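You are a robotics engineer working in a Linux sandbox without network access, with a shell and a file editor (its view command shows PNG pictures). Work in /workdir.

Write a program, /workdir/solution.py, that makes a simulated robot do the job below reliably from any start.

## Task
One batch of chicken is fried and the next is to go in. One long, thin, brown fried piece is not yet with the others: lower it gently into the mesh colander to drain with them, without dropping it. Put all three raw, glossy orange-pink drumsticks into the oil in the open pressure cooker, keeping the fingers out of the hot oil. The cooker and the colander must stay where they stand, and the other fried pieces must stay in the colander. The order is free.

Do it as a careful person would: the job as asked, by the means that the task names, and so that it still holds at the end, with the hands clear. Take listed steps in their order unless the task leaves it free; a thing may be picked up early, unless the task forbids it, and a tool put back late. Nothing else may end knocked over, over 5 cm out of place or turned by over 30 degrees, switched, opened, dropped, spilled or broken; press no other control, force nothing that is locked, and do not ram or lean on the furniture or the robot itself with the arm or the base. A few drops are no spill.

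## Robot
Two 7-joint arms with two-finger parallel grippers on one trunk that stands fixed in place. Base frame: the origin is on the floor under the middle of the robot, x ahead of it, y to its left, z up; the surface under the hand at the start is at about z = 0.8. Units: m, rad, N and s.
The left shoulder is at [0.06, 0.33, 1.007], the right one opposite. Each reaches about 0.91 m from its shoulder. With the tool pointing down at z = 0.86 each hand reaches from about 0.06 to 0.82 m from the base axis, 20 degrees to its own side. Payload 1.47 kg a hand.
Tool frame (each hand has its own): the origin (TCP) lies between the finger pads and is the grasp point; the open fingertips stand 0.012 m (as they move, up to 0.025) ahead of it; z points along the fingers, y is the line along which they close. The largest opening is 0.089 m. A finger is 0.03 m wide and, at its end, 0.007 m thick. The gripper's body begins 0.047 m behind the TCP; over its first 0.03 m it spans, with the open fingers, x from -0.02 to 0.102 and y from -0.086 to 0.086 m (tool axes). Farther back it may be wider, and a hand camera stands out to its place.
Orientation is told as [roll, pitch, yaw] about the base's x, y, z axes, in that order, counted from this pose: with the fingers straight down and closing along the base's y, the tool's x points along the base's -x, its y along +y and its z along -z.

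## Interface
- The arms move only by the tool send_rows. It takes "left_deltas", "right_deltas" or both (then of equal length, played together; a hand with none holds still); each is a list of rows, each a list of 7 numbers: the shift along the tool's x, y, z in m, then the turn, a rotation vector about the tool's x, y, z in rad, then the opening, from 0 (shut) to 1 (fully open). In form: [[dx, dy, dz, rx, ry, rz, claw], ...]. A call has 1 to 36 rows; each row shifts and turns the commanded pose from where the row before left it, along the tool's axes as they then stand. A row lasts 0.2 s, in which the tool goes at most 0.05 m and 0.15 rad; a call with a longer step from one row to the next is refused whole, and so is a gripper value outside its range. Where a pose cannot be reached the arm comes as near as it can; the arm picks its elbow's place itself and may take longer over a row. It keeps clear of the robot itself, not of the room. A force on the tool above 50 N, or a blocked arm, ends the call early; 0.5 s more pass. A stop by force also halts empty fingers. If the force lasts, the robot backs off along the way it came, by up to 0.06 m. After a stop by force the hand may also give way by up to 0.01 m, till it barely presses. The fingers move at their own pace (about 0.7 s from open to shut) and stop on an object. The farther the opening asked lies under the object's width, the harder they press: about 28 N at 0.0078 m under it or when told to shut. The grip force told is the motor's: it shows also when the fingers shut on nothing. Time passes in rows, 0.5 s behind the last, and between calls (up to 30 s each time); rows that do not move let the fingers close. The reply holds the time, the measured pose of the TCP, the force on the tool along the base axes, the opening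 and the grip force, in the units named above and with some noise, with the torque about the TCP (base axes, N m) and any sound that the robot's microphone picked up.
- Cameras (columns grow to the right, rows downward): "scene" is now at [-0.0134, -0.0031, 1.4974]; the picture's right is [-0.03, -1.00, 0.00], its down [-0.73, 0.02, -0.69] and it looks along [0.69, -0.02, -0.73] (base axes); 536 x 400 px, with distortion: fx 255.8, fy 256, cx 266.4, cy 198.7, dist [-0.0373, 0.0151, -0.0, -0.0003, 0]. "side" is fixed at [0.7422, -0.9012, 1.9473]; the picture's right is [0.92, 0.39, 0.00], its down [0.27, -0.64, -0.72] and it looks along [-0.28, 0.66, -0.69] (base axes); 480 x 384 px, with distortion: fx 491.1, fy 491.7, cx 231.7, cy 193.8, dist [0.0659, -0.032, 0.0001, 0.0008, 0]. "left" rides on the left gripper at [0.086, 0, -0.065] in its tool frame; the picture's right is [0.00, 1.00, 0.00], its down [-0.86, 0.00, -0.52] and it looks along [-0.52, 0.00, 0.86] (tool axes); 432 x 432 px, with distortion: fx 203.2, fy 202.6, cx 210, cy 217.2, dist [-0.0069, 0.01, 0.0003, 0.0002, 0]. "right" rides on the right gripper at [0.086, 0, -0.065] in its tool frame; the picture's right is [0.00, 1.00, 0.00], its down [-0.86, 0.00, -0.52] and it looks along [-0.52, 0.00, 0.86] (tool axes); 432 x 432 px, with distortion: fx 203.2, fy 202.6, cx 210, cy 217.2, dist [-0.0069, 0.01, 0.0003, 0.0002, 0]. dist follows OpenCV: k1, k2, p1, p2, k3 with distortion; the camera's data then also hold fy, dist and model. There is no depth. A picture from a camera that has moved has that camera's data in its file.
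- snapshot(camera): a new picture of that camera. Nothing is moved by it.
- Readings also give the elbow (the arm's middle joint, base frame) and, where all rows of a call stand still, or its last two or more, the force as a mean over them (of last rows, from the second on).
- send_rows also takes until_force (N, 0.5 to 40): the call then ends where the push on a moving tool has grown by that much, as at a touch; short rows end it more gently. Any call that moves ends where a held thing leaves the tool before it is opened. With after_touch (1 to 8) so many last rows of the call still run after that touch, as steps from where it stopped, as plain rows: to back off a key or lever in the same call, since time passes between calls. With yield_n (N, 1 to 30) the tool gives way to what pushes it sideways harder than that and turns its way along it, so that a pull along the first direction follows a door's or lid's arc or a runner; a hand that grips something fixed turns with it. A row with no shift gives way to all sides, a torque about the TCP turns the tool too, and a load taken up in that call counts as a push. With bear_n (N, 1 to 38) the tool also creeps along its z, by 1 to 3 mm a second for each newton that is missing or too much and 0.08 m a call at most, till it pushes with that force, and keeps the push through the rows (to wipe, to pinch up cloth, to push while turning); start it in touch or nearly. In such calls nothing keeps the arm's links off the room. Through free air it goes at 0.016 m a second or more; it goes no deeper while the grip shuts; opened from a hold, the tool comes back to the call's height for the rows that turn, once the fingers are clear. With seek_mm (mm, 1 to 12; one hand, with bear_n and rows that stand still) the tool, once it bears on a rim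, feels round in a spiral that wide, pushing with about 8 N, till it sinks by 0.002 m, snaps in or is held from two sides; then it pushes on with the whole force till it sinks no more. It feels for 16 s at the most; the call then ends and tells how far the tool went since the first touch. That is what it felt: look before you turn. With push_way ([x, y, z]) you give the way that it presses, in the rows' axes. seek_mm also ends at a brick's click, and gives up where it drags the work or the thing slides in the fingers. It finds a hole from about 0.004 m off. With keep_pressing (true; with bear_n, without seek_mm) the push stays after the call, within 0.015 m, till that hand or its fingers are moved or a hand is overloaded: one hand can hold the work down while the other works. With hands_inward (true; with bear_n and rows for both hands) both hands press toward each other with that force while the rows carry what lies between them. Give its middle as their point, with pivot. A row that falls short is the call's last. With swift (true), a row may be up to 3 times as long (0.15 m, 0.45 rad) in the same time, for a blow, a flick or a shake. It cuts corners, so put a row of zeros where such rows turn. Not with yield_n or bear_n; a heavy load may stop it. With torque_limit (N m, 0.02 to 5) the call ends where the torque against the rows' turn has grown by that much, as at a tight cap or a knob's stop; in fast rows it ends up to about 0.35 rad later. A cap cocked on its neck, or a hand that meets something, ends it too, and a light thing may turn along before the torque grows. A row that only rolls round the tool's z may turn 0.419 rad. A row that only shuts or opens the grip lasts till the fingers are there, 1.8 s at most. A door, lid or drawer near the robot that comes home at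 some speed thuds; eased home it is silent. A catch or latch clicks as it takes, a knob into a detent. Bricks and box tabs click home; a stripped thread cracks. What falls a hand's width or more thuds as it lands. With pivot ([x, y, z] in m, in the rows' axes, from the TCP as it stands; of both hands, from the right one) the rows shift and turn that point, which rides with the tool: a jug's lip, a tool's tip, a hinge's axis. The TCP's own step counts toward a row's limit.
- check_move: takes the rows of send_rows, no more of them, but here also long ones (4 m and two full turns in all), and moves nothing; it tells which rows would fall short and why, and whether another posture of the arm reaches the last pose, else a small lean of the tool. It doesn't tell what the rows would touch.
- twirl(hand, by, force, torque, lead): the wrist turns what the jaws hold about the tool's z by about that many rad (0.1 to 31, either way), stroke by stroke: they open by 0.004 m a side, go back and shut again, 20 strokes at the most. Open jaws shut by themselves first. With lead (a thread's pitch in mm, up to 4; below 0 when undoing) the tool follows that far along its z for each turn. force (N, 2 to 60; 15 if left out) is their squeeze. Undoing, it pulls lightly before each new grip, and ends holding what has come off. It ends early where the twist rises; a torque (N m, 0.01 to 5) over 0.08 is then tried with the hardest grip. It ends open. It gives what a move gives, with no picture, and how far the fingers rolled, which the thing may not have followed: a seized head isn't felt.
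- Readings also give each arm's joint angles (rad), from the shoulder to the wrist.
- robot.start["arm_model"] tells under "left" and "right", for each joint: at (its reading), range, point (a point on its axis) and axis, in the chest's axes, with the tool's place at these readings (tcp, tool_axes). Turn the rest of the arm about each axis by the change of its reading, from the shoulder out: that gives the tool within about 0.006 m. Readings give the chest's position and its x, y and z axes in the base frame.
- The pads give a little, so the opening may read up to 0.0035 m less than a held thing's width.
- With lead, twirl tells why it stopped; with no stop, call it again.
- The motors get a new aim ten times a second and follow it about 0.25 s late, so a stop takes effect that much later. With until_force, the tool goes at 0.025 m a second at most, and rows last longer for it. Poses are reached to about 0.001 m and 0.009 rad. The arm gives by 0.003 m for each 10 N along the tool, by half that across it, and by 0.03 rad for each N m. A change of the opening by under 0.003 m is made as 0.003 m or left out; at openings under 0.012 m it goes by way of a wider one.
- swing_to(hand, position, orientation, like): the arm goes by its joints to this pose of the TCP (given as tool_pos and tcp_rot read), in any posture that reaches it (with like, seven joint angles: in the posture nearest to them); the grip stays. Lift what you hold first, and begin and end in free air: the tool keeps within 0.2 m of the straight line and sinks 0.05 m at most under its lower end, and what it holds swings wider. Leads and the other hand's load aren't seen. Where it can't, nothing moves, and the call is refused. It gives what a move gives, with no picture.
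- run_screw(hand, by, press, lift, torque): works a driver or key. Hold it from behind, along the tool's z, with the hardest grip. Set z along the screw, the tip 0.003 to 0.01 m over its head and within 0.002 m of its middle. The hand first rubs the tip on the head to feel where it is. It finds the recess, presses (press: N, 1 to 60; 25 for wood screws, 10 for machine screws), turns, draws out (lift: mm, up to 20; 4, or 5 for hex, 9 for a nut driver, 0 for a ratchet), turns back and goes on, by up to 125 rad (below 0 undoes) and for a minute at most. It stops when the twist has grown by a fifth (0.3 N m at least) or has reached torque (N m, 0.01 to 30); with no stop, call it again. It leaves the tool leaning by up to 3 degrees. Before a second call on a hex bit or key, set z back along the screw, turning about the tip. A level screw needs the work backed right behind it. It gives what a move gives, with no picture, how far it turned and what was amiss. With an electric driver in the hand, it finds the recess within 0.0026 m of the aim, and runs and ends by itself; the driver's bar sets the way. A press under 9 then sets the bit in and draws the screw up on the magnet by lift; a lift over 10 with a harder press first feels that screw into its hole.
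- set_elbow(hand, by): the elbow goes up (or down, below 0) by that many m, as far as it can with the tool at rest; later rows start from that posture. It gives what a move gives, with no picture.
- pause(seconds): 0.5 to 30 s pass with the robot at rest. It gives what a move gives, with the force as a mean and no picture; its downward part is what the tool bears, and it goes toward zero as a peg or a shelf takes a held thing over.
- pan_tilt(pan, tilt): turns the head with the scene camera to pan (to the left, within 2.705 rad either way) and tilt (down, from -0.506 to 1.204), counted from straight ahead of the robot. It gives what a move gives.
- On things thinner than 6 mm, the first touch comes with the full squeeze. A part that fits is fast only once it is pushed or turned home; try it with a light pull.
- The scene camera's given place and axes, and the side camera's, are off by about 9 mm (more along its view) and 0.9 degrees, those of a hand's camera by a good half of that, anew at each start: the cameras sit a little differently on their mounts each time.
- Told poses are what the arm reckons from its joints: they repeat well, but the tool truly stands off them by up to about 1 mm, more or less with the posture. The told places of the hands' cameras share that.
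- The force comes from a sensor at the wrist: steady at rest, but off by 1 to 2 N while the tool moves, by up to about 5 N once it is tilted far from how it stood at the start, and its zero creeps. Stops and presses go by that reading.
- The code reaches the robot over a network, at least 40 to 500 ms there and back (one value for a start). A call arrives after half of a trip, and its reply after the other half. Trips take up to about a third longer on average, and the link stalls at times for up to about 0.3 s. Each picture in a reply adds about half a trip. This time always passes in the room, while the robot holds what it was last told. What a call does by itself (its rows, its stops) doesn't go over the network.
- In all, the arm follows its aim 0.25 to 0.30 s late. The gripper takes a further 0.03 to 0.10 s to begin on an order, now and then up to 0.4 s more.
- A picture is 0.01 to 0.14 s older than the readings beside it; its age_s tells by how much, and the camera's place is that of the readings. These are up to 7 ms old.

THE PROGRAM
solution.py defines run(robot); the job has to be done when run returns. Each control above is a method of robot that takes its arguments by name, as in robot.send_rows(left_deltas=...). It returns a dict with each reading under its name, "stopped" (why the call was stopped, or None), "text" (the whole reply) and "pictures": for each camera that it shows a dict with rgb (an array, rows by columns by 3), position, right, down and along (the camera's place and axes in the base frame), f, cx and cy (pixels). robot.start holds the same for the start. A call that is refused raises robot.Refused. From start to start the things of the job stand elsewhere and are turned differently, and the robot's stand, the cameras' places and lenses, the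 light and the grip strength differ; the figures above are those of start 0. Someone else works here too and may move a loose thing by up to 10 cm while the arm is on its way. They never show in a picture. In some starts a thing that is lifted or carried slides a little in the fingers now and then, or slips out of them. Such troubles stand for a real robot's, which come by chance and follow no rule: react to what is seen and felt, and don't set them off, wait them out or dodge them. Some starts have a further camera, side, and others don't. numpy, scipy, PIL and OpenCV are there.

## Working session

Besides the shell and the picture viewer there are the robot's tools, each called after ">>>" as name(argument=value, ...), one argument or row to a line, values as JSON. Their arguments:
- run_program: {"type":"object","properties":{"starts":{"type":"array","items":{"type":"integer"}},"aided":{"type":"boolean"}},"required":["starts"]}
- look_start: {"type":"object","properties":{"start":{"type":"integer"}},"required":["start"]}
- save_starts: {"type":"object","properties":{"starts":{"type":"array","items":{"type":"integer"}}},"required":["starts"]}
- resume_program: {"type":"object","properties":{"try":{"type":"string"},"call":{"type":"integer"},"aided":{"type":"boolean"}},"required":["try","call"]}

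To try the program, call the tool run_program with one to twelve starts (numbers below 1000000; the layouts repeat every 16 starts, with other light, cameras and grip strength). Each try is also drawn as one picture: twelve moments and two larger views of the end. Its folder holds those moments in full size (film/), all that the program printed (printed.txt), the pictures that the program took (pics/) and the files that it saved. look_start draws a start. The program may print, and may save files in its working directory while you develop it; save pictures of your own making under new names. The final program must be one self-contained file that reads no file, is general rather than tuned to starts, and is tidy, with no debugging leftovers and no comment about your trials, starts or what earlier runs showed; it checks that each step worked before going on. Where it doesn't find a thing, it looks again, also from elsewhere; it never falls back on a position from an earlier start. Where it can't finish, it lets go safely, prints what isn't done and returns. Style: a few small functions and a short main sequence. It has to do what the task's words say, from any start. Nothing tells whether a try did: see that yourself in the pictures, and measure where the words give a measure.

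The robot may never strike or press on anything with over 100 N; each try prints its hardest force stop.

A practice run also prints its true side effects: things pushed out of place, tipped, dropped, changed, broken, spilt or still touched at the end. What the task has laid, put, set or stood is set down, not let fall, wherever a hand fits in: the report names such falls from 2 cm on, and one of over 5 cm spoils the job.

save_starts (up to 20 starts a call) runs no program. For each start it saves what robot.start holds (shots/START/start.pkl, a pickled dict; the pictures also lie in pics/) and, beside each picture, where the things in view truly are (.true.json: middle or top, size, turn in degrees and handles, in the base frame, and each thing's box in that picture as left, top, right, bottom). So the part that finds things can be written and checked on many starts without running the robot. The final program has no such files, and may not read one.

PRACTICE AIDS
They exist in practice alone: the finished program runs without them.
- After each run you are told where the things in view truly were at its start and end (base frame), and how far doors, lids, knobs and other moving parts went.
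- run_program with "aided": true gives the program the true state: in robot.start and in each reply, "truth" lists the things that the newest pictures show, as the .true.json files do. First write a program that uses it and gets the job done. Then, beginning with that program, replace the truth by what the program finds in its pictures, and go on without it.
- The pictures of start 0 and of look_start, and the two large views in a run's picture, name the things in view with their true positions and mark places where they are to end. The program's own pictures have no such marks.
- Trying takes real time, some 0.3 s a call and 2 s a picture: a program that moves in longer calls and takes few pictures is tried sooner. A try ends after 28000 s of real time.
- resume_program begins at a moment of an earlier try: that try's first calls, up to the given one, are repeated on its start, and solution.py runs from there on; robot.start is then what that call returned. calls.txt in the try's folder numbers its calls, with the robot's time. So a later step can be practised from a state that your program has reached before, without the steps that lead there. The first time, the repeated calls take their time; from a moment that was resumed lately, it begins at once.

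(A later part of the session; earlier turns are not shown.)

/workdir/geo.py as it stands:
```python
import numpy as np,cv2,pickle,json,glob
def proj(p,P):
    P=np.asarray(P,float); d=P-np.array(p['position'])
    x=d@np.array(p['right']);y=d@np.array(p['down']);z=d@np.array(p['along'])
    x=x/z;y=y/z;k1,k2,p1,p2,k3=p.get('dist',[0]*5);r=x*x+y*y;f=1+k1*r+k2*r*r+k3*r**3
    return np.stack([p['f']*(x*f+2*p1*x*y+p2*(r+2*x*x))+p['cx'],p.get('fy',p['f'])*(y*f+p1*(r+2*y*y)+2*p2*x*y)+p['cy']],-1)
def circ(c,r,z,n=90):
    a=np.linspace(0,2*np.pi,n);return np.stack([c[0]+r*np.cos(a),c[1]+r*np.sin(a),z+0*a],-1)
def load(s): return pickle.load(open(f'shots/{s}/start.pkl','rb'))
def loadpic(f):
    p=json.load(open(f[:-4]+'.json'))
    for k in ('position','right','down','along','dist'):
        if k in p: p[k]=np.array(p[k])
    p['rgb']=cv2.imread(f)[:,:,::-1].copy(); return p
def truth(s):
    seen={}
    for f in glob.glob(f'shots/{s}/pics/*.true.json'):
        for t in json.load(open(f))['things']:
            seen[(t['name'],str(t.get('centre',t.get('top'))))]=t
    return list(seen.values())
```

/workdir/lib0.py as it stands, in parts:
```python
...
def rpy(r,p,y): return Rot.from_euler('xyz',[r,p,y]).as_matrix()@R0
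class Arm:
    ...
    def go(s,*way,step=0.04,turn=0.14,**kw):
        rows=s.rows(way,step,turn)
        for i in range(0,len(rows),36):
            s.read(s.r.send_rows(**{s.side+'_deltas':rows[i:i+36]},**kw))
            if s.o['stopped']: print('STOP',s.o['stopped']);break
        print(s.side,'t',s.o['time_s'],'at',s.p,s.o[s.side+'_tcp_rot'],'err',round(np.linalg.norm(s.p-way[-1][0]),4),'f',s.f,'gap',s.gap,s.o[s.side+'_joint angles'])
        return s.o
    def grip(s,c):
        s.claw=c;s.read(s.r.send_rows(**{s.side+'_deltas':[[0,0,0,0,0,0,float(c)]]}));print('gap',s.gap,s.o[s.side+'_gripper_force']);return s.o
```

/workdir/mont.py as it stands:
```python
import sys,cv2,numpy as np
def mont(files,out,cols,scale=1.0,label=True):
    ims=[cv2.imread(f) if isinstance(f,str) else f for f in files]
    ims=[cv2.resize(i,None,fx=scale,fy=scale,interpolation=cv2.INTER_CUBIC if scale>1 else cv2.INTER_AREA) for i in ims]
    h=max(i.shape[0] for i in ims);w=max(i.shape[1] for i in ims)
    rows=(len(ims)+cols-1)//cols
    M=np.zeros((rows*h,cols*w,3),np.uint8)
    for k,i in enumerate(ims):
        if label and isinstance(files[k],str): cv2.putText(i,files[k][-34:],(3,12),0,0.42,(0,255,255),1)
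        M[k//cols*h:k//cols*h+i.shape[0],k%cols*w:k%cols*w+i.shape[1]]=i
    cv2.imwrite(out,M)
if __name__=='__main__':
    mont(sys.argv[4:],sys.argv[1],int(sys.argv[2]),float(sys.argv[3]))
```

View /workdir/v/a.png

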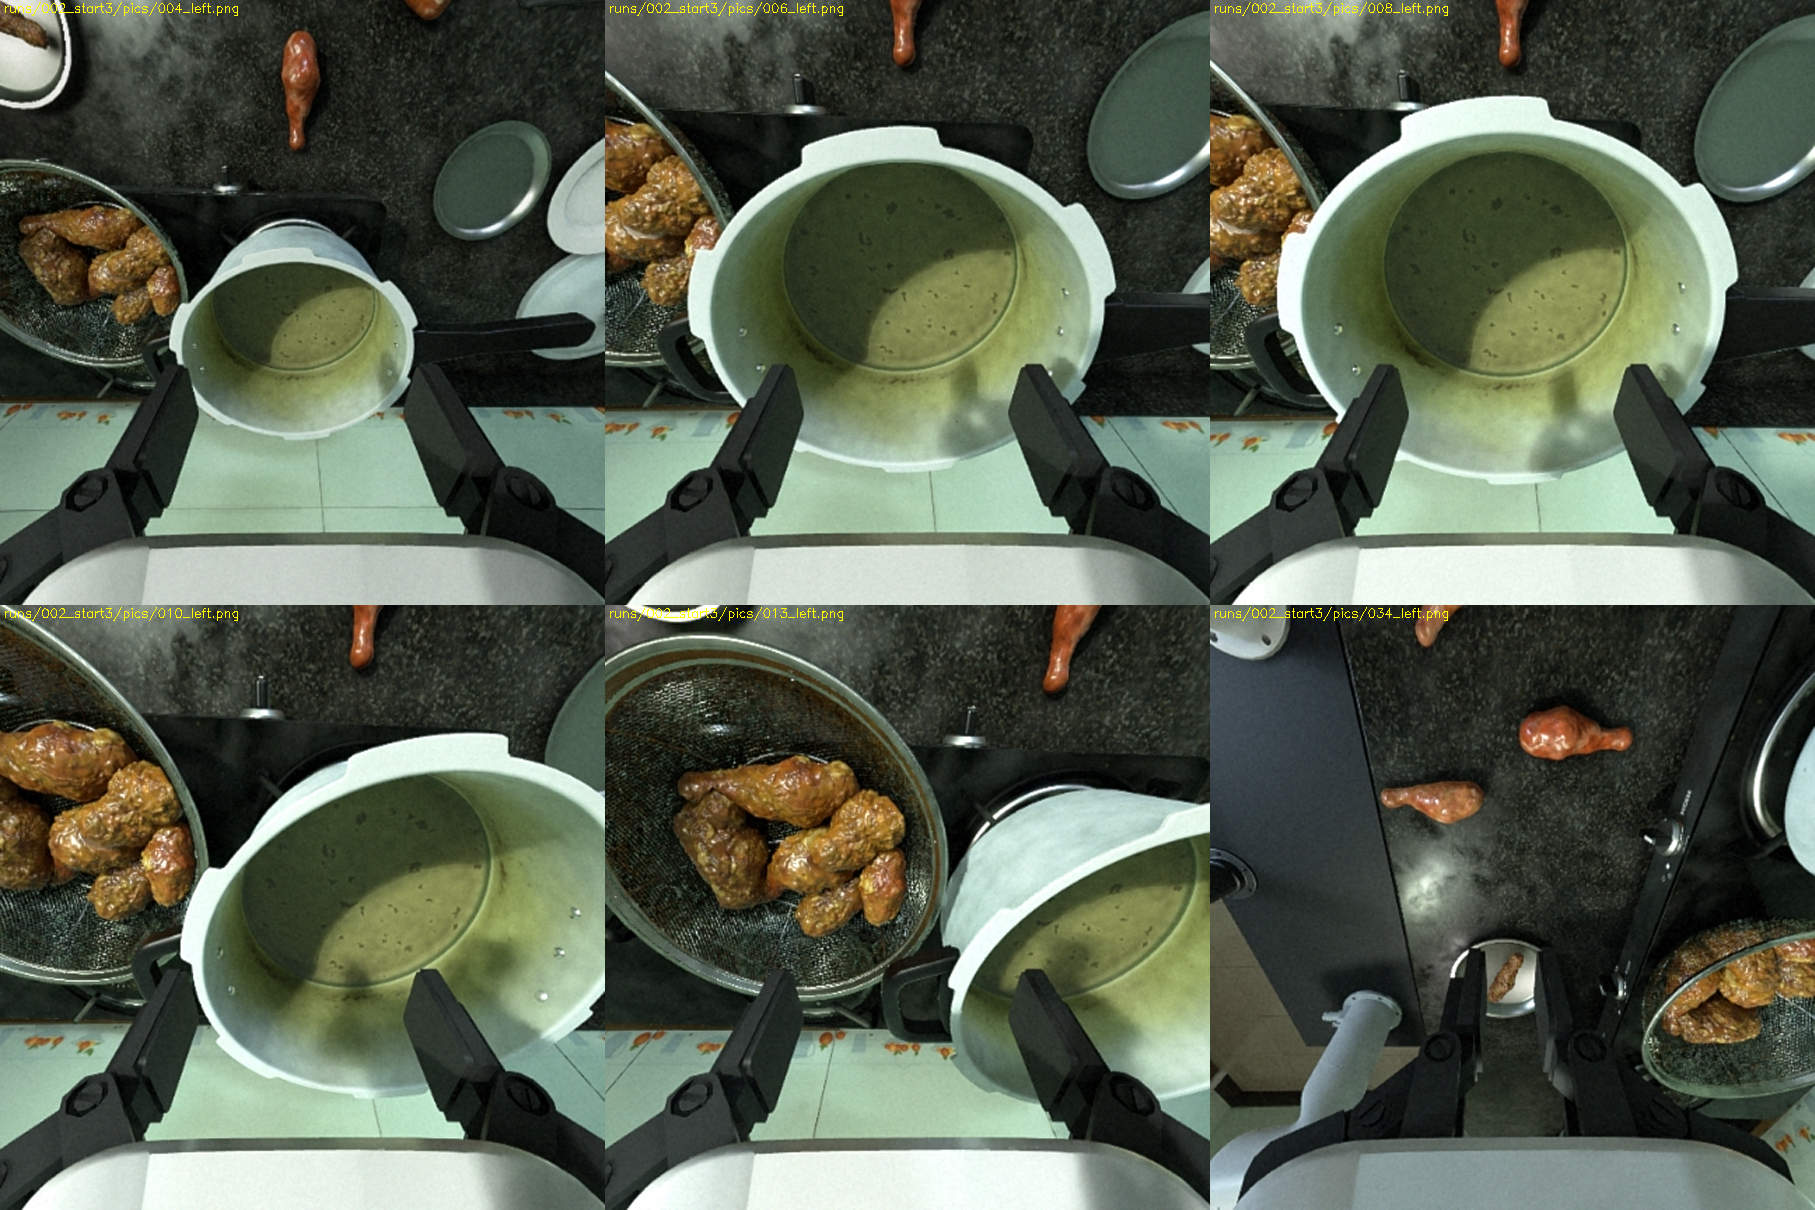

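```bash
cd /workdir; python3 - <<'E'
from geo import *
from scipy.optimize import least_squares
from scipy.ndimage import map_coordinates,gaussian_filter
ps=[loadpic(f'runs/002_start3/pics/{n:03d}_left.png') for n in (4,6,8,10,13)]
# multi-view photo-consistency of the oil plane
g=np.mgrid[-0.06:0.06:0.001,-0.06:0.06:0.001]
for z in np.arange(0.93,1.0,0.005):
    P=np.stack([0.69+g[0],0.19+g[1],z+0*g[0]],-1)
    ims=[]
    for p in ps[:4]:
        uv=proj(p,P);I=map_coordinates(p['rgb'].astype(float).mean(2),[uv[...,1],uv[...,0]],order=1)
        I=gaussian_filter(I,1)-gaussian_filter(I,5);ims.append(I/I.std())
    print(round(z,3),[round((ims[0]*i).mean(),2) for i in ims[1:]],round((ims[1]*ims[3]).mean(),2))
out=[]
for p in ps[:4]:
    S=2
    im=cv2.resize(p['rgb'][:,:,::-1],None,fx=S,fy=S,interpolation=cv2.INTER_CUBIC)
    for r,z,c in[(0.110,1.055,(0,0,255)),(0.118,1.055,(0,0,255)),(0.105,0.96,(255,0,0))]:
        uv=(proj(p,circ((0.672,0.19),r,z))+.5)*S
        cv2.polylines(im,[uv.astype(np.int32)],False,c,1)
    out.append(im[100:760])
cv2.imwrite('v/a.png',np.hstack([out[0],out[1]]))
from mont import mont
mont([f'runs/002_start3/pics/{n}.png' for n in ('019_right','023_right','027_right','031_right','021_side','033_side')],'v/b.png',3,1.3)
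E
```

```text
0.93 [np.float64(0.79), np.float64(0.69), np.float64(0.65)] 0.83
0.935 [np.float64(0.83), np.float64(0.79), np.float64(0.86)] 0.91
0.94 [np.float64(0.83), np.float64(0.83), np.float64(0.84)] 0.75
0.945 [np.float64(0.81), np.float64(0.82), np.float64(0.61)] 0.48
0.95 [np.float64(0.76), np.float64(0.75), np.float64(0.37)] 0.24
0.955 [np.float64(0.7), np.float64(0.64), np.float64(0.21)] 0.08
0.96 [np.float64(0.64), np.float64(0.54), np.float64(0.11)] -0.03
0.965 [np.float64(0.6), np.float64(0.48), np.float64(0.01)] -0.1
0.97 [np.float64(0.59), np.float64(0.45), np.float64(-0.05)] -0.12
0.975 [np.float64(0.6), np.float64(0.46), np.float64(-0.01)] -0.06
0.98 [np.float64(0.64), np.float64(0.53), np.float64(0.0)] -0.03
0.985 [np.float64(0.66), np.float64(0.55), np.float64(0.02)] -0.0
0.99 [np.float64(0.64), np.float64(0.52), np.float64(0.02)] 0.02
0.995 [np.float64(0.64), np.float64(0.51), np.float64(0.01)] -0.0
```

View /workdir/v/a.png

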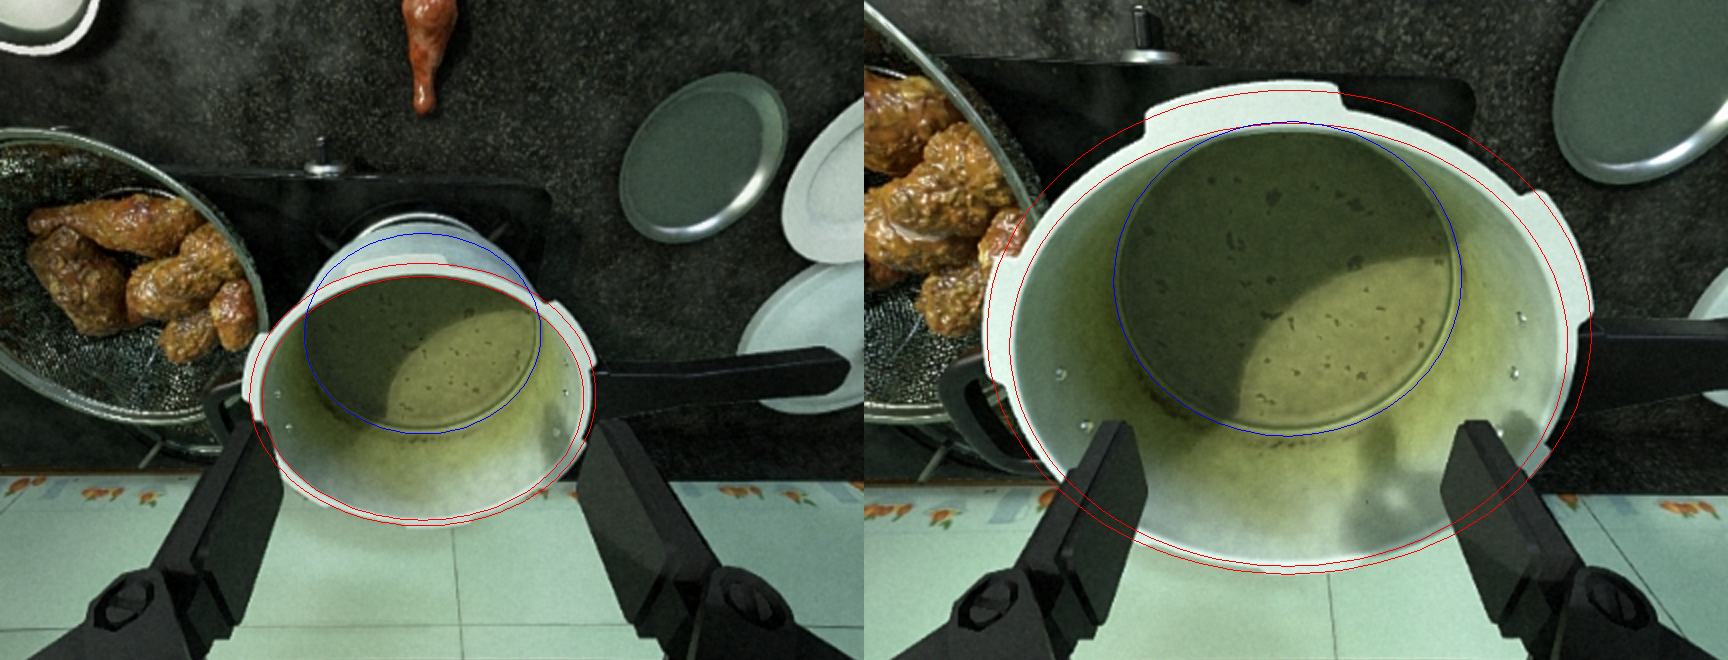

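View /workdir/v/b.png

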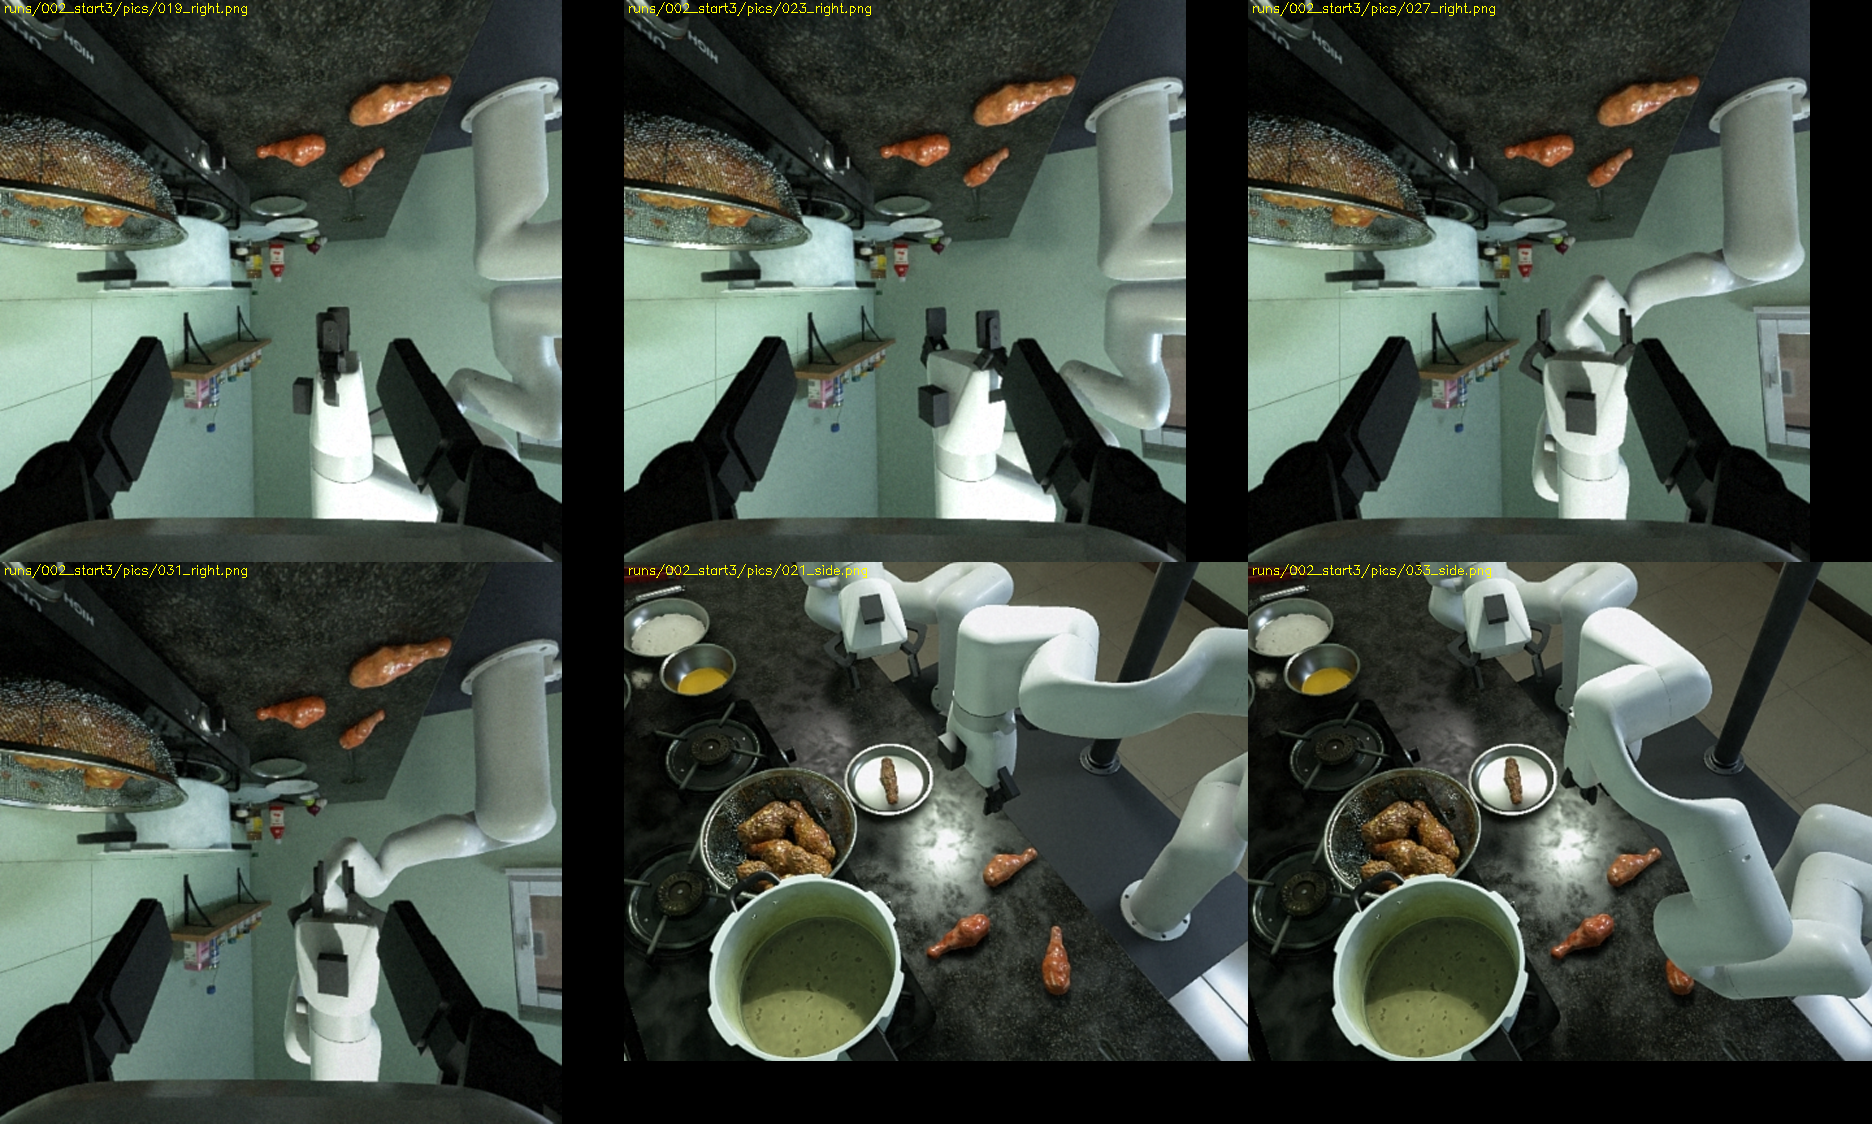

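```bash
cd /workdir; python3 - <<'E'
from geo import *
from scipy.ndimage import map_coordinates,gaussian_filter
ps=[loadpic(f'runs/002_start3/pics/{n:03d}_left.png') for n in (4,6,8,10,13)]
# unwrap wall of cylinder radius r
out=[]
for r in (0.104,0.107):
  row=[]
  for p in [ps[i] for i in (0,1,3,4)]:
    a=np.linspace(-1.7,1.7,440)[None,:];z=np.linspace(1.06,0.93,390)[:,None]
    P=np.stack([0.672+r*np.cos(a)+0*z,0.19+r*np.sin(a)+0*z,z+0*a],-1)
    uv=proj(p,P).astype(np.float32)
    im=cv2.remap(p['rgb'][:,:,::-1].copy(),uv[...,0],uv[...,1],cv2.INTER_CUBIC)
    for zz in np.arange(0.94,1.06,0.01):
        y=int((1.06-zz)/0.13*389);cv2.line(im,(0,y),(12,y),(0,0,255));cv2.line(im,(215,y),(225,y),(0,0,255));cv2.putText(im,f'{zz:.2f}',(14,y+4),0,0.35,(0,0,255))
    row.append(im)
  out.append(np.hstack(row))
cv2.imwrite('v/a.png',np.vstack(out))
E
```

```text
(no output)
```

View /workdir/v/a.png

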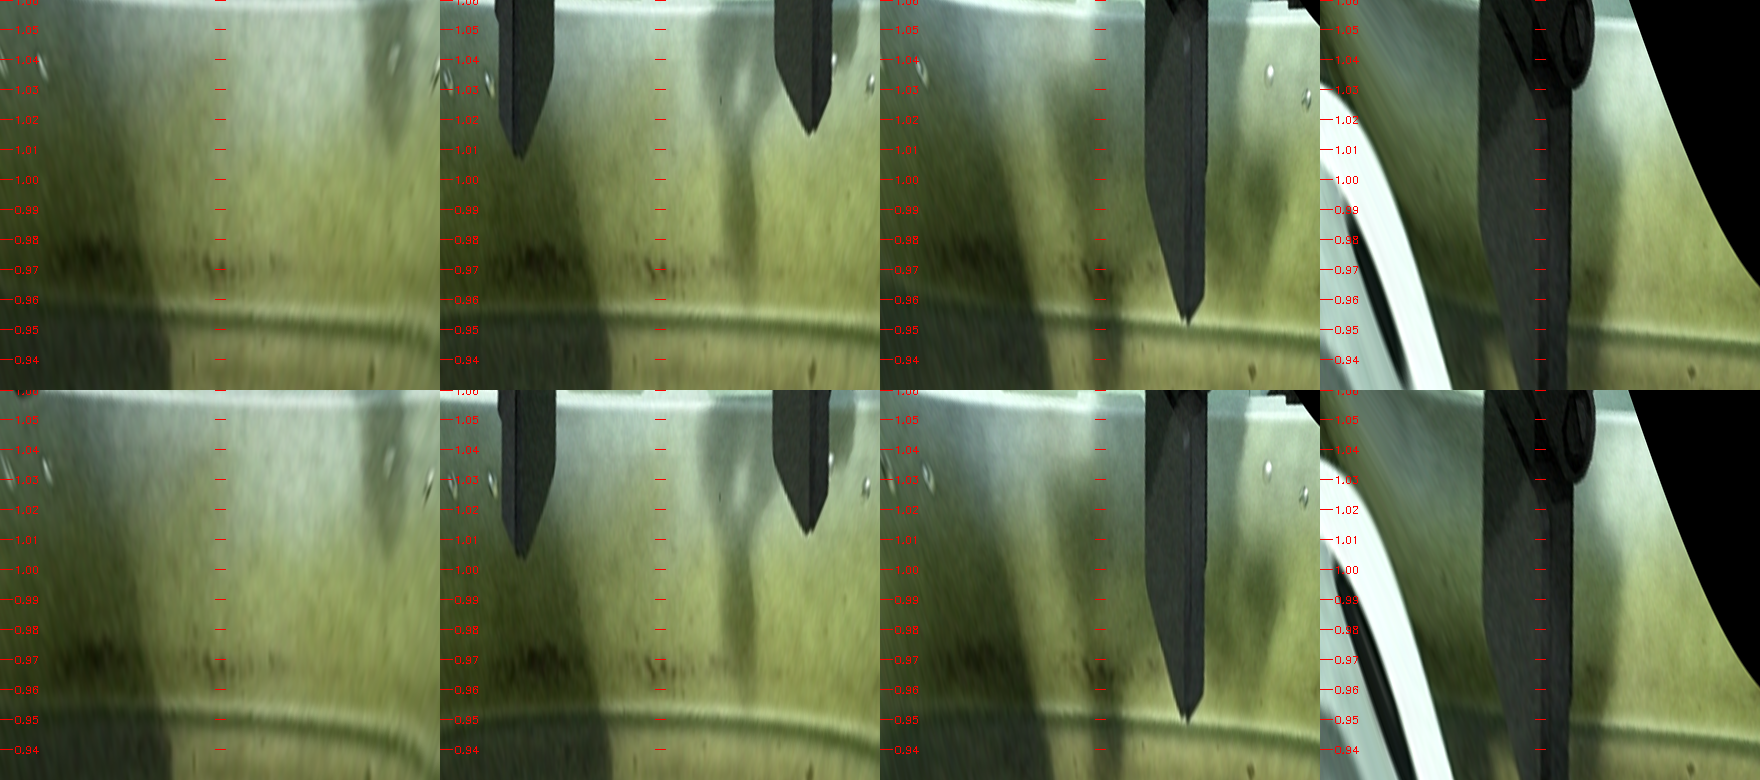

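```bash
cd /workdir; cat lib0.py > solution.py; cat >> solution.py <<'E'
def frame(yaw,tilt=0,roll=0):
    # yaw: heading of the tool's x (camera side); tilt: fingers lean toward that heading
    return Rot.from_euler('z',yaw).as_matrix()@Rot.from_euler('x',roll).as_matrix()@Rot.from_euler('y',-tilt).as_matrix()@np.diag([1.,-1,-1])
def path(p0,p1,y0,y1,t0=0,t1=0):
    n=int(abs(y1-y0)/1.0)+1
    return [(np.array(p0)+(np.array(p1)-p0)*i/n,frame(y0+(y1-y0)*i/n,t0+(t1-t0)*i/n)) for i in range(1,n+1)]
def run(robot):
    L=Arm(robot,'left');Rr=Arm(robot,'right')
    T=robot.start['truth']
    ds=[t for t in T if t['name']=='marinated drumstick']
    Rr.go(([0.3,-0.35,1.2],rpy(0,0,0)))
    pot=np.array([0.672,0.19,0])
    yaw=-np.pi
    for k,t in enumerate(sorted(ds,key=lambda t:t['centre'][0])[:2]):
        c=np.array(t['centre']);a=np.radians(t['yaw']);u=np.array([np.cos(a),np.sin(a),0])
        g=c+u*(0.03,0.04)[k];g[2]=0.829
        L.claw=0.7
        L.go(*path(L.p,g+[0,0,0.25],yaw,a));yaw=a
        L.go((g+[0,0,0.09]-u*0.09,frame(a)));robot.snapshot(camera='left')
        L.go((g+[0,0,0.04],frame(a)),(g,frame(a)));robot.snapshot(camera='left')
        L.grip(0.0);print(L.f,L.o['left_ft_torque']);robot.snapshot(camera='left')
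        L.go((g+[0,0,0.08],frame(a)));o=robot.pause(seconds=0.6);print(o['left_force'],o['left_ft_torque']);o=robot.snapshot(camera='left')
        print([x for x in o['truth'] if 'marin' in x['name']])
        b=-0.22;th=0.62
        L.go(*path(L.p,[0.42,0.22,1.0],a,b,0,th));yaw=b
        o=robot.snapshot(camera='side')
        e=np.array([np.cos(b),np.sin(b),0]);n=np.array([-e[1],e[0],0])
        q=pot+e*0.025+n*(0.02,-0.02)[k]
        L.go(([0.44,0.22,1.16],frame(b,th)),(q+[0,0,1.16],frame(b,th)));o=robot.snapshot(camera='left')
        L.go((q+[0,0,1.05],frame(b,th)))
        L.go((q+[0,0,0.99],frame(b,th)),until_force=2.5,step=0.005);o=robot.snapshot(camera='left');robot.snapshot(camera='side')
        print([x for x in o['truth'] if 'marin' in x['name']])
        L.grip(0.45);robot.pause(seconds=1)
        L.go((q+[0,0,1.16],frame(b,th)));o=robot.snapshot(camera='left')
        print([x for x in o['truth'] if 'marin' in x['name']])
        L.go(([0.44,0.22,1.16],frame(b,0)))
E
```

```text
(no output)
```

>>> run_program(
  starts=[3],
  aided=true,
)

```text
start 3: the program ran to its end; ended at 62 s after 47 calls; force stops 0; side effects: marinated drumstick was let fall 3 cm into its place; picture: runs/003_start3/film.png
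truly, at the start (base frame, m): long fried chicken piece middle [0.351, -0.158, 0.819], turned -90.0 degrees; colander top [0.609, -0.052, 0.916], turned -90.0 degrees; marinated drumstick middle [0.426, 0.198, 0.822], turned -1.0 degrees; cooker top [0.672, 0.19, 0.935], turned -83.0 degrees; marinated drumstick middle [0.308, 0.315, 0.82], turned -129.0 degrees; marinated drumstick middle [0.262, 0.126, 0.82], turned -179.0 degrees; fried drumstick middle [0.565, -0.062, 0.936], turned -90.0 degrees; fried thigh middle [0.594, 0.005, 0.943], turned -90.0 degrees; mesh colander middle [0.609, -0.052, 0.945], turned -90.0 degrees; pressure cooker middle [0.664, 0.253, 0.993], turned -83.0 degrees; fried thigh middle [0.615, -0.111, 0.938], turned -90.0 degrees
truly, at the end (base frame, m): long fried chicken piece middle [0.351, -0.158, 0.819], turned -90.0 degrees; colander top [0.609, -0.052, 0.916], turned -90.0 degrees; marinated drumstick middle [0.426, 0.198, 0.822], turned -1.0 degrees; cooker top [0.672, 0.19, 0.935], turned -83.0 degrees; marinated drumstick middle [0.674, 0.172, 0.955], turned -5.0 degrees; marinated drumstick middle [0.706, 0.224, 0.955], turned -20.0 degrees; pressure cooker middle [0.664, 0.253, 0.993], turned -83.0 degrees; pan support middle [0.65, 0.189, 0.912], turned -87.0 degrees; left burner knob middle [0.525, 0.1, 0.858], turned to -0.0 degrees (shut 0.0, open 170.0); fried thigh middle [0.594, 0.005, 0.943], turned -90.0 degrees; small fried chicken piece middle [0.642, 0.023, 0.944], turned -89.0 degrees; fried drumstick middle [0.565, -0.062, 0.936], turned -90.0 degrees; mesh colander middle [0.609, -0.052, 0.945], turned -90.0 degrees; fried drumstick middle [0.631, -0.053, 0.938], turned -90.0 degrees; small fried chicken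 piece middle [0.665, -0.024, 0.935], turned -90.0 degrees; right burner knob middle [0.511, -0.293, 0.858], turned to -0.0 degrees (shut 0.0, open 170.0)
truly, parts that move: right burner knob turns from 0 (shut) to 170 (open) degrees: -0 at the start, -0 to -0 on the way, -0 at the end; left burner knob turns from 0 (shut) to 170 (open) degrees: -0 at the start, -0 to -0 on the way, -0 at the end; middle burner knob turns from 0 (shut) to 170 (open) degrees: -0 at the start, -0 to -0 on the way, -0 at the end; right pan cupboard door turns from 0 (shut) to 108 (open) degrees: 0 at the start, 0 to 0 on the way, 0 at the end; left pan cupboard door turns from 0 (shut) to 108 (open) degrees: 0 at the start, 0 to 0 on the way, 0 at the end
, 2.887, -0.258, 1.15, -1.819]
[-0.1, -0.1, -1.0] [-0.03, 0.01, 0.0]
[{'name': 'marinated drumstick', 'centre': [0.426, 0.198, 0.822], 'size': [0.124, 0.049, 0.044], 'yaw': -1.0, 'tilt': 0, 'foot_top_z': [0.8, 0.844]}, {'name': 'marinated drumstick', 'centre': [0.31, 0.315, 0.9], 'size': [0.121, 0.046, 0.039], 'yaw': -126.0, 'tilt': 1, 'foot_top_z': [0.88, 0.921]}, {'name': 'marinated drumstick', 'centre': [0.706, 0.225, 0.955], 'size': [0.124, 0.048, 0.04], 'yaw': -20.0, 'tilt': 0, 'foot_top_z': [0.935, 0.975]}]
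left t 47.0 at [0.4205 0.2206 1.0009] [0.0, 0.623, 2.927] err 0.0012 f [-0.2 -0.2 -1.2] gap 0.0208 [0.084, -0.787, 0.258, 2.836, 0.264, 0.464, -0.087]
left t 50.8 at [0.6918 0.1643 1.1606] [0.0, 0.623, 2.923] err 0.001 f [ 0.  -0.5 -0.9] gap 0.0208 [-0.056, 0.166, 0.354, 1.553, -0.126, 0.813, 0.115]
left t 52.9 at [0.6923 0.1655 1.0488] [0.0, 0.618, 2.917] err 0.0013 f [-0.4 -0.3 -1. ] gap 0.0208 [-0.052, 0.199, 0.332, 1.831, -0.162, 0.51, 0.143]
STOP stopped in row 10 (left hand): the force on the tool changed by as much as was asked; the commanded pose now lies on the row's line, as far along as the tool got
left t 55.5 at [0.6915 0.1654 1.0105] [0.0, 0.619, 2.918] err 0.0205 f [-0.1 -0.2 -1. ] gap 0.0208 [-0.037, 0.232, 0.309, 1.899, -0.208, 0.408, 0.183]
[{'name': 'marinated drumstick', 'centre': [0.426, 0.198, 0.822], 'size': [0.124, 0.049, 0.044], 'yaw': -1.0, 'tilt': 0, 'foot_top_z': [0.8, 0.844]}, {'name': 'marinated drumstick', 'centre': [0.664, 0.173, 0.981], 'size': [0.121, 0.046, 0.039], 'yaw': -9.0, 'tilt': 34, 'foot_top_z': [0.93, 1.032]}, {'name': 'marinated drumstick', 'centre': [0.706, 0.225, 0.955], 'size': [0.124, 0.048, 0.04], 'yaw': -20.0, 'tilt': 0, 'foot_top_z': [0.935, 0.975]}]
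gap 0.04 0.0
left t 60.0 at [0.6921 0.1655 1.1605] [0.0, 0.621, 2.927] err 0.0007 f [ 0.1 -0.5  0. ] gap 0.04 [-0.038, 0.168, 0.333, 1.55, -0.122, 0.815, 0.115]
[{'name': 'marinated drumstick', 'centre': [0.426, 0.198, 0.822], 'size': [0.124, 0.049, 0.044], 'yaw': -1.0, 'tilt': 0, 'foot_top_z': [0.8, 0.844]}, {'name': 'marinated drumstick', 'centre': [0.674, 0.172, 0.955], 'size': [0.121, 0.046, 0.039], 'yaw': -5.0, 'tilt': 0, 'foot_top_z': [0.935, 0.974]}, {'name': 'marinated drumstick', 'centre': [0.706, 0.224, 0.955], 'size': [0.124, 0.048, 0.04], 'yaw': -20.0, 'tilt': 0, 'foot_top_z': [0.935, 0.975]}]
left t 62.1 at [0.4394 0.2201 1.1593] [0.0, 0.0, 2.923] err 0.0009 f [-0.1 -0.1 -0.5] gap 0.04 [-0.059, -0.246, 0.279, 1.733, 0.066, 1.646, 0.002]
```

```bash
cd /workdir; cut -c1-420 runs/003_start3/printed.txt | head -32; python3 mont.py v/a.png 5 0.9 $(ls runs/003_start3/pics/*.png | tail -n +5)
```

```text
right t 2.2 at [ 0.2998 -0.3502  1.1998] [0.002, 0.003, 0.002] err 0.0003 f [-0.1  0.1  0. ] gap 0.0888 [0.635, -0.744, -0.34, 1.916, -0.241, 1.93, -2.848]
left t 4.0 at [0.2318 0.1251 1.0787] [0.0, 0.0, 0.02] err 0.0005 f [-0.1 -0.1 -0.4] gap 0.062 [1.148, -0.737, -0.18, 2.33, -0.119, 1.541, -2.105]
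left t 5.6 at [0.3217 0.1275 0.9191] [0.0, 0.005, 0.019] err 0.0005 f [ 0.1 -0.1 -0.1] gap 0.062 [1.119, -0.457, -0.44, 2.583, -0.222, 0.993, -2.281]
left t 7.3 at [0.2327 0.1259 0.8289] [0.002, -0.005, 0.017] err 0.0008 f [-0.1 -0.3  0.1] gap 0.062 [1.14, -0.485, -0.314, 2.922, -0.234, 0.696, -2.082]
gap 0.0264 28.3
[ 0.3 -0.3  0. ] [0.02, -0.01, 0.0]
left t 9.9 at [0.2314 0.1252 0.9084] [-0.002, 0.003, 0.017] err 0.0009 f [-0.2 -0.1 -1.1] gap 0.0264 [1.143, -0.693, -0.267, 2.791, -0.192, 1.035, -2.089]
[0.2, -0.4, -1.2] [0.06, 0.06, 0.0]
[{'name': 'marinated drumstick', 'centre': [0.426, 0.198, 0.822], 'size': [0.124, 0.049, 0.044], 'yaw': -1.0, 'tilt': 0, 'foot_top_z': [0.8, 0.844]}, {'name': 'marinated drumstick', 'centre': [0.308, 0.315, 0.82], 'size': [0.121, 0.046, 0.039], 'yaw': -129.0, 'tilt': 0, 'foot_top_z': [0.8, 0.839]}, {'name': 'marinated drumstick', 'centre': [0.262, 0.122, 0.9], 'size': [0.124, 0.048, 0.04], 'yaw': -175.0, 'tilt': 1, '
left t 16.5 at [0.4203 0.2194 1.0004] [0.0, 0.625, 2.918] err 0.0008 f [-0.2 -0.6 -0.8] gap 0.0264 [0.155, -0.778, 0.18, 2.841, 0.154, 0.45, -0.016]
left t 20.4 at [0.7009 0.203  1.1605] [0.0, 0.616, 2.918] err 0.0012 f [ 0.6 -0.2 -1.7] gap 0.0264 [0.066, 0.162, 0.138, 1.546, -0.009, 0.819, -0.024]
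left t 22.5 at [0.7016 0.2056 1.0502] [0.0, 0.618, 2.927] err 0.0018 f [ 0.2 -0.3 -1. ] gap 0.0264 [0.065, 0.188, 0.133, 1.829, -0.019, 0.506, -0.014]
STOP stopped in row 13 (left hand): the force on the tool changed by as much as was asked; the commanded pose now lies on the row's line, as far along as the tool got
left t 25.7 at [0.7007 0.2042 0.999 ] [0.0, 0.619, 2.918] err 0.009 f [-0.1 -0.2 -1.1] gap 0.026 [0.066, 0.237, 0.133, 1.916, -0.024, 0.37, -0.017]
[{'name': 'marinated drumstick', 'centre': [0.426, 0.198, 0.822], 'size': [0.124, 0.049, 0.044], 'yaw': -1.0, 'tilt': 0, 'foot_top_z': [0.8, 0.844]}, {'name': 'marinated drumstick', 'centre': [0.308, 0.315, 0.82], 'size': [0.121, 0.046, 0.039], 'yaw': -129.0, 'tilt': 0, 'foot_top_z': [0.8, 0.839]}, {'name': 'marinated drumstick', 'centre': [0.683, 0.213, 0.978], 'size': [0.124, 0.048, 0.04], 'yaw': -9.0, 'tilt': 24, 
gap 0.04 0.1
left t 30.1 at [0.6994 0.2042 1.1594] [0.0, 0.625, 2.927] err 0.0015 f [ 0.2 -0.6  0.2] gap 0.04 [0.066, 0.152, 0.138, 1.567, -0.014, 0.799, -0.012]
[{'name': 'marinated drumstick', 'centre': [0.426, 0.198, 0.822], 'size': [0.124, 0.049, 0.044], 'yaw': -1.0, 'tilt': 0, 'foot_top_z': [0.8, 0.844]}, {'name': 'marinated drumstick', 'centre': [0.308, 0.315, 0.82], 'size': [0.121, 0.046, 0.039], 'yaw': -129.0, 'tilt': 0, 'foot_top_z': [0.8, 0.839]}, {'name': 'marinated drumstick', 'centre': [0.706, 0.225, 0.955], 'size': [0.124, 0.048, 0.04], 'yaw': -20.0, 'tilt': 0, 
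left t 32.2 at [0.4406 0.2207 1.1601] [-0.003, 0.007, 2.922] err 0.0009 f [ 0.7 -0.2 -0.7] gap 0.04 [0.093, -0.239, 0.157, 1.733, 0.033, 1.639, 0.026]
left t 35.8 at [0.2819 0.2841 1.081 ] [0.007, 0.005, 0.888] err 0.0022 f [-0.3  0.1  0.5] gap 0.062 [0.518, -0.876, -0.18, 2.388, -0.136, 1.63, -1.857]
left t 37.4 at [0.3394 0.3536 0.9189] [0.003, 0.0, 0.888] err 0.0003 f [-0.1 -0.2  0.2] gap 0.062 [0.442, -0.703, -0.494, 2.723, -0.354, 1.091, -2.032]
left t 39.1 at [0.2832 0.2835 0.8295] [-0.002, 0.0, 0.888] err 0.0007 f [-0.1 -0.2  0.2] gap 0.062 [0.489, -0.705, -0.374, 3.039, -0.333, 0.799, -1.817]
gap 0.0212 28.1
[-0.1 -0.1  0.2] [0.06, -0.04, 0.01]
left t 41.5 at [0.2829 0.2839 0.9086] [0.002, 0.001, 0.89] err 0.0004 f [-0.1 -0.3 -1.3] gap 0.0212 [0.515, -0.904, -0.302, 2.887, -0.258, 1.15, -1.819]
[-0.1, -0.1, -1.0] [-0.03, 0.01, 0.0]
[{'name': 'marinated drumstick', 'centre': [0.426, 0.198, 0.822], 'size': [0.124, 0.049, 0.044], 'yaw': -1.0, 'tilt': 0, 'foot_top_z': [0.8, 0.844]}, {'name': 'marinated drumstick', 'centre': [0.31, 0.315, 0.9], 'size': [0.121, 0.046, 0.039], 'yaw': -126.0, 'tilt': 1, 'foot_top_z': [0.88, 0.921]}, {'name': 'marinated drumstick', 'centre': [0.706, 0.225, 0.955], 'size': [0.124, 0.048, 0.04], 'yaw': -20.0, 'tilt': 0, '
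left t 47.0 at [0.4205 0.2206 1.0009] [0.0, 0.623, 2.927] err 0.0012 f [-0.2 -0.2 -1.2] gap 0.0208 [0.084, -0.787, 0.258, 2.836, 0.264, 0.464, -0.087]
left t 50.8 at [0.6918 0.1643 1.1606] [0.0, 0.623, 2.923] err 0.001 f [ 0.  -0.5 -0.9] gap 0.0208 [-0.056, 0.166, 0.354, 1.553, -0.126, 0.813, 0.115]
left t 52.9 at [0.6923 0.1655 1.0488] [0.0, 0.618, 2.917] err 0.0013 f [-0.4 -0.3 -1. ] gap 0.0208 [-0.052, 0.199, 0.332, 1.831, -0.162, 0.51, 0.143]
STOP stopped in row 10 (left hand): the force on the tool changed by as much as was asked; the commanded pose now lies on the row's line, as far along as the tool got
left t 55.5 at [0.6915 0.1654 1.0105] [0.0, 0.619, 2.918] err 0.0205 f [-0.1 -0.2 -1. ] gap 0.0208 [-0.037, 0.232, 0.309, 1.899, -0.208, 0.408, 0.183]
```

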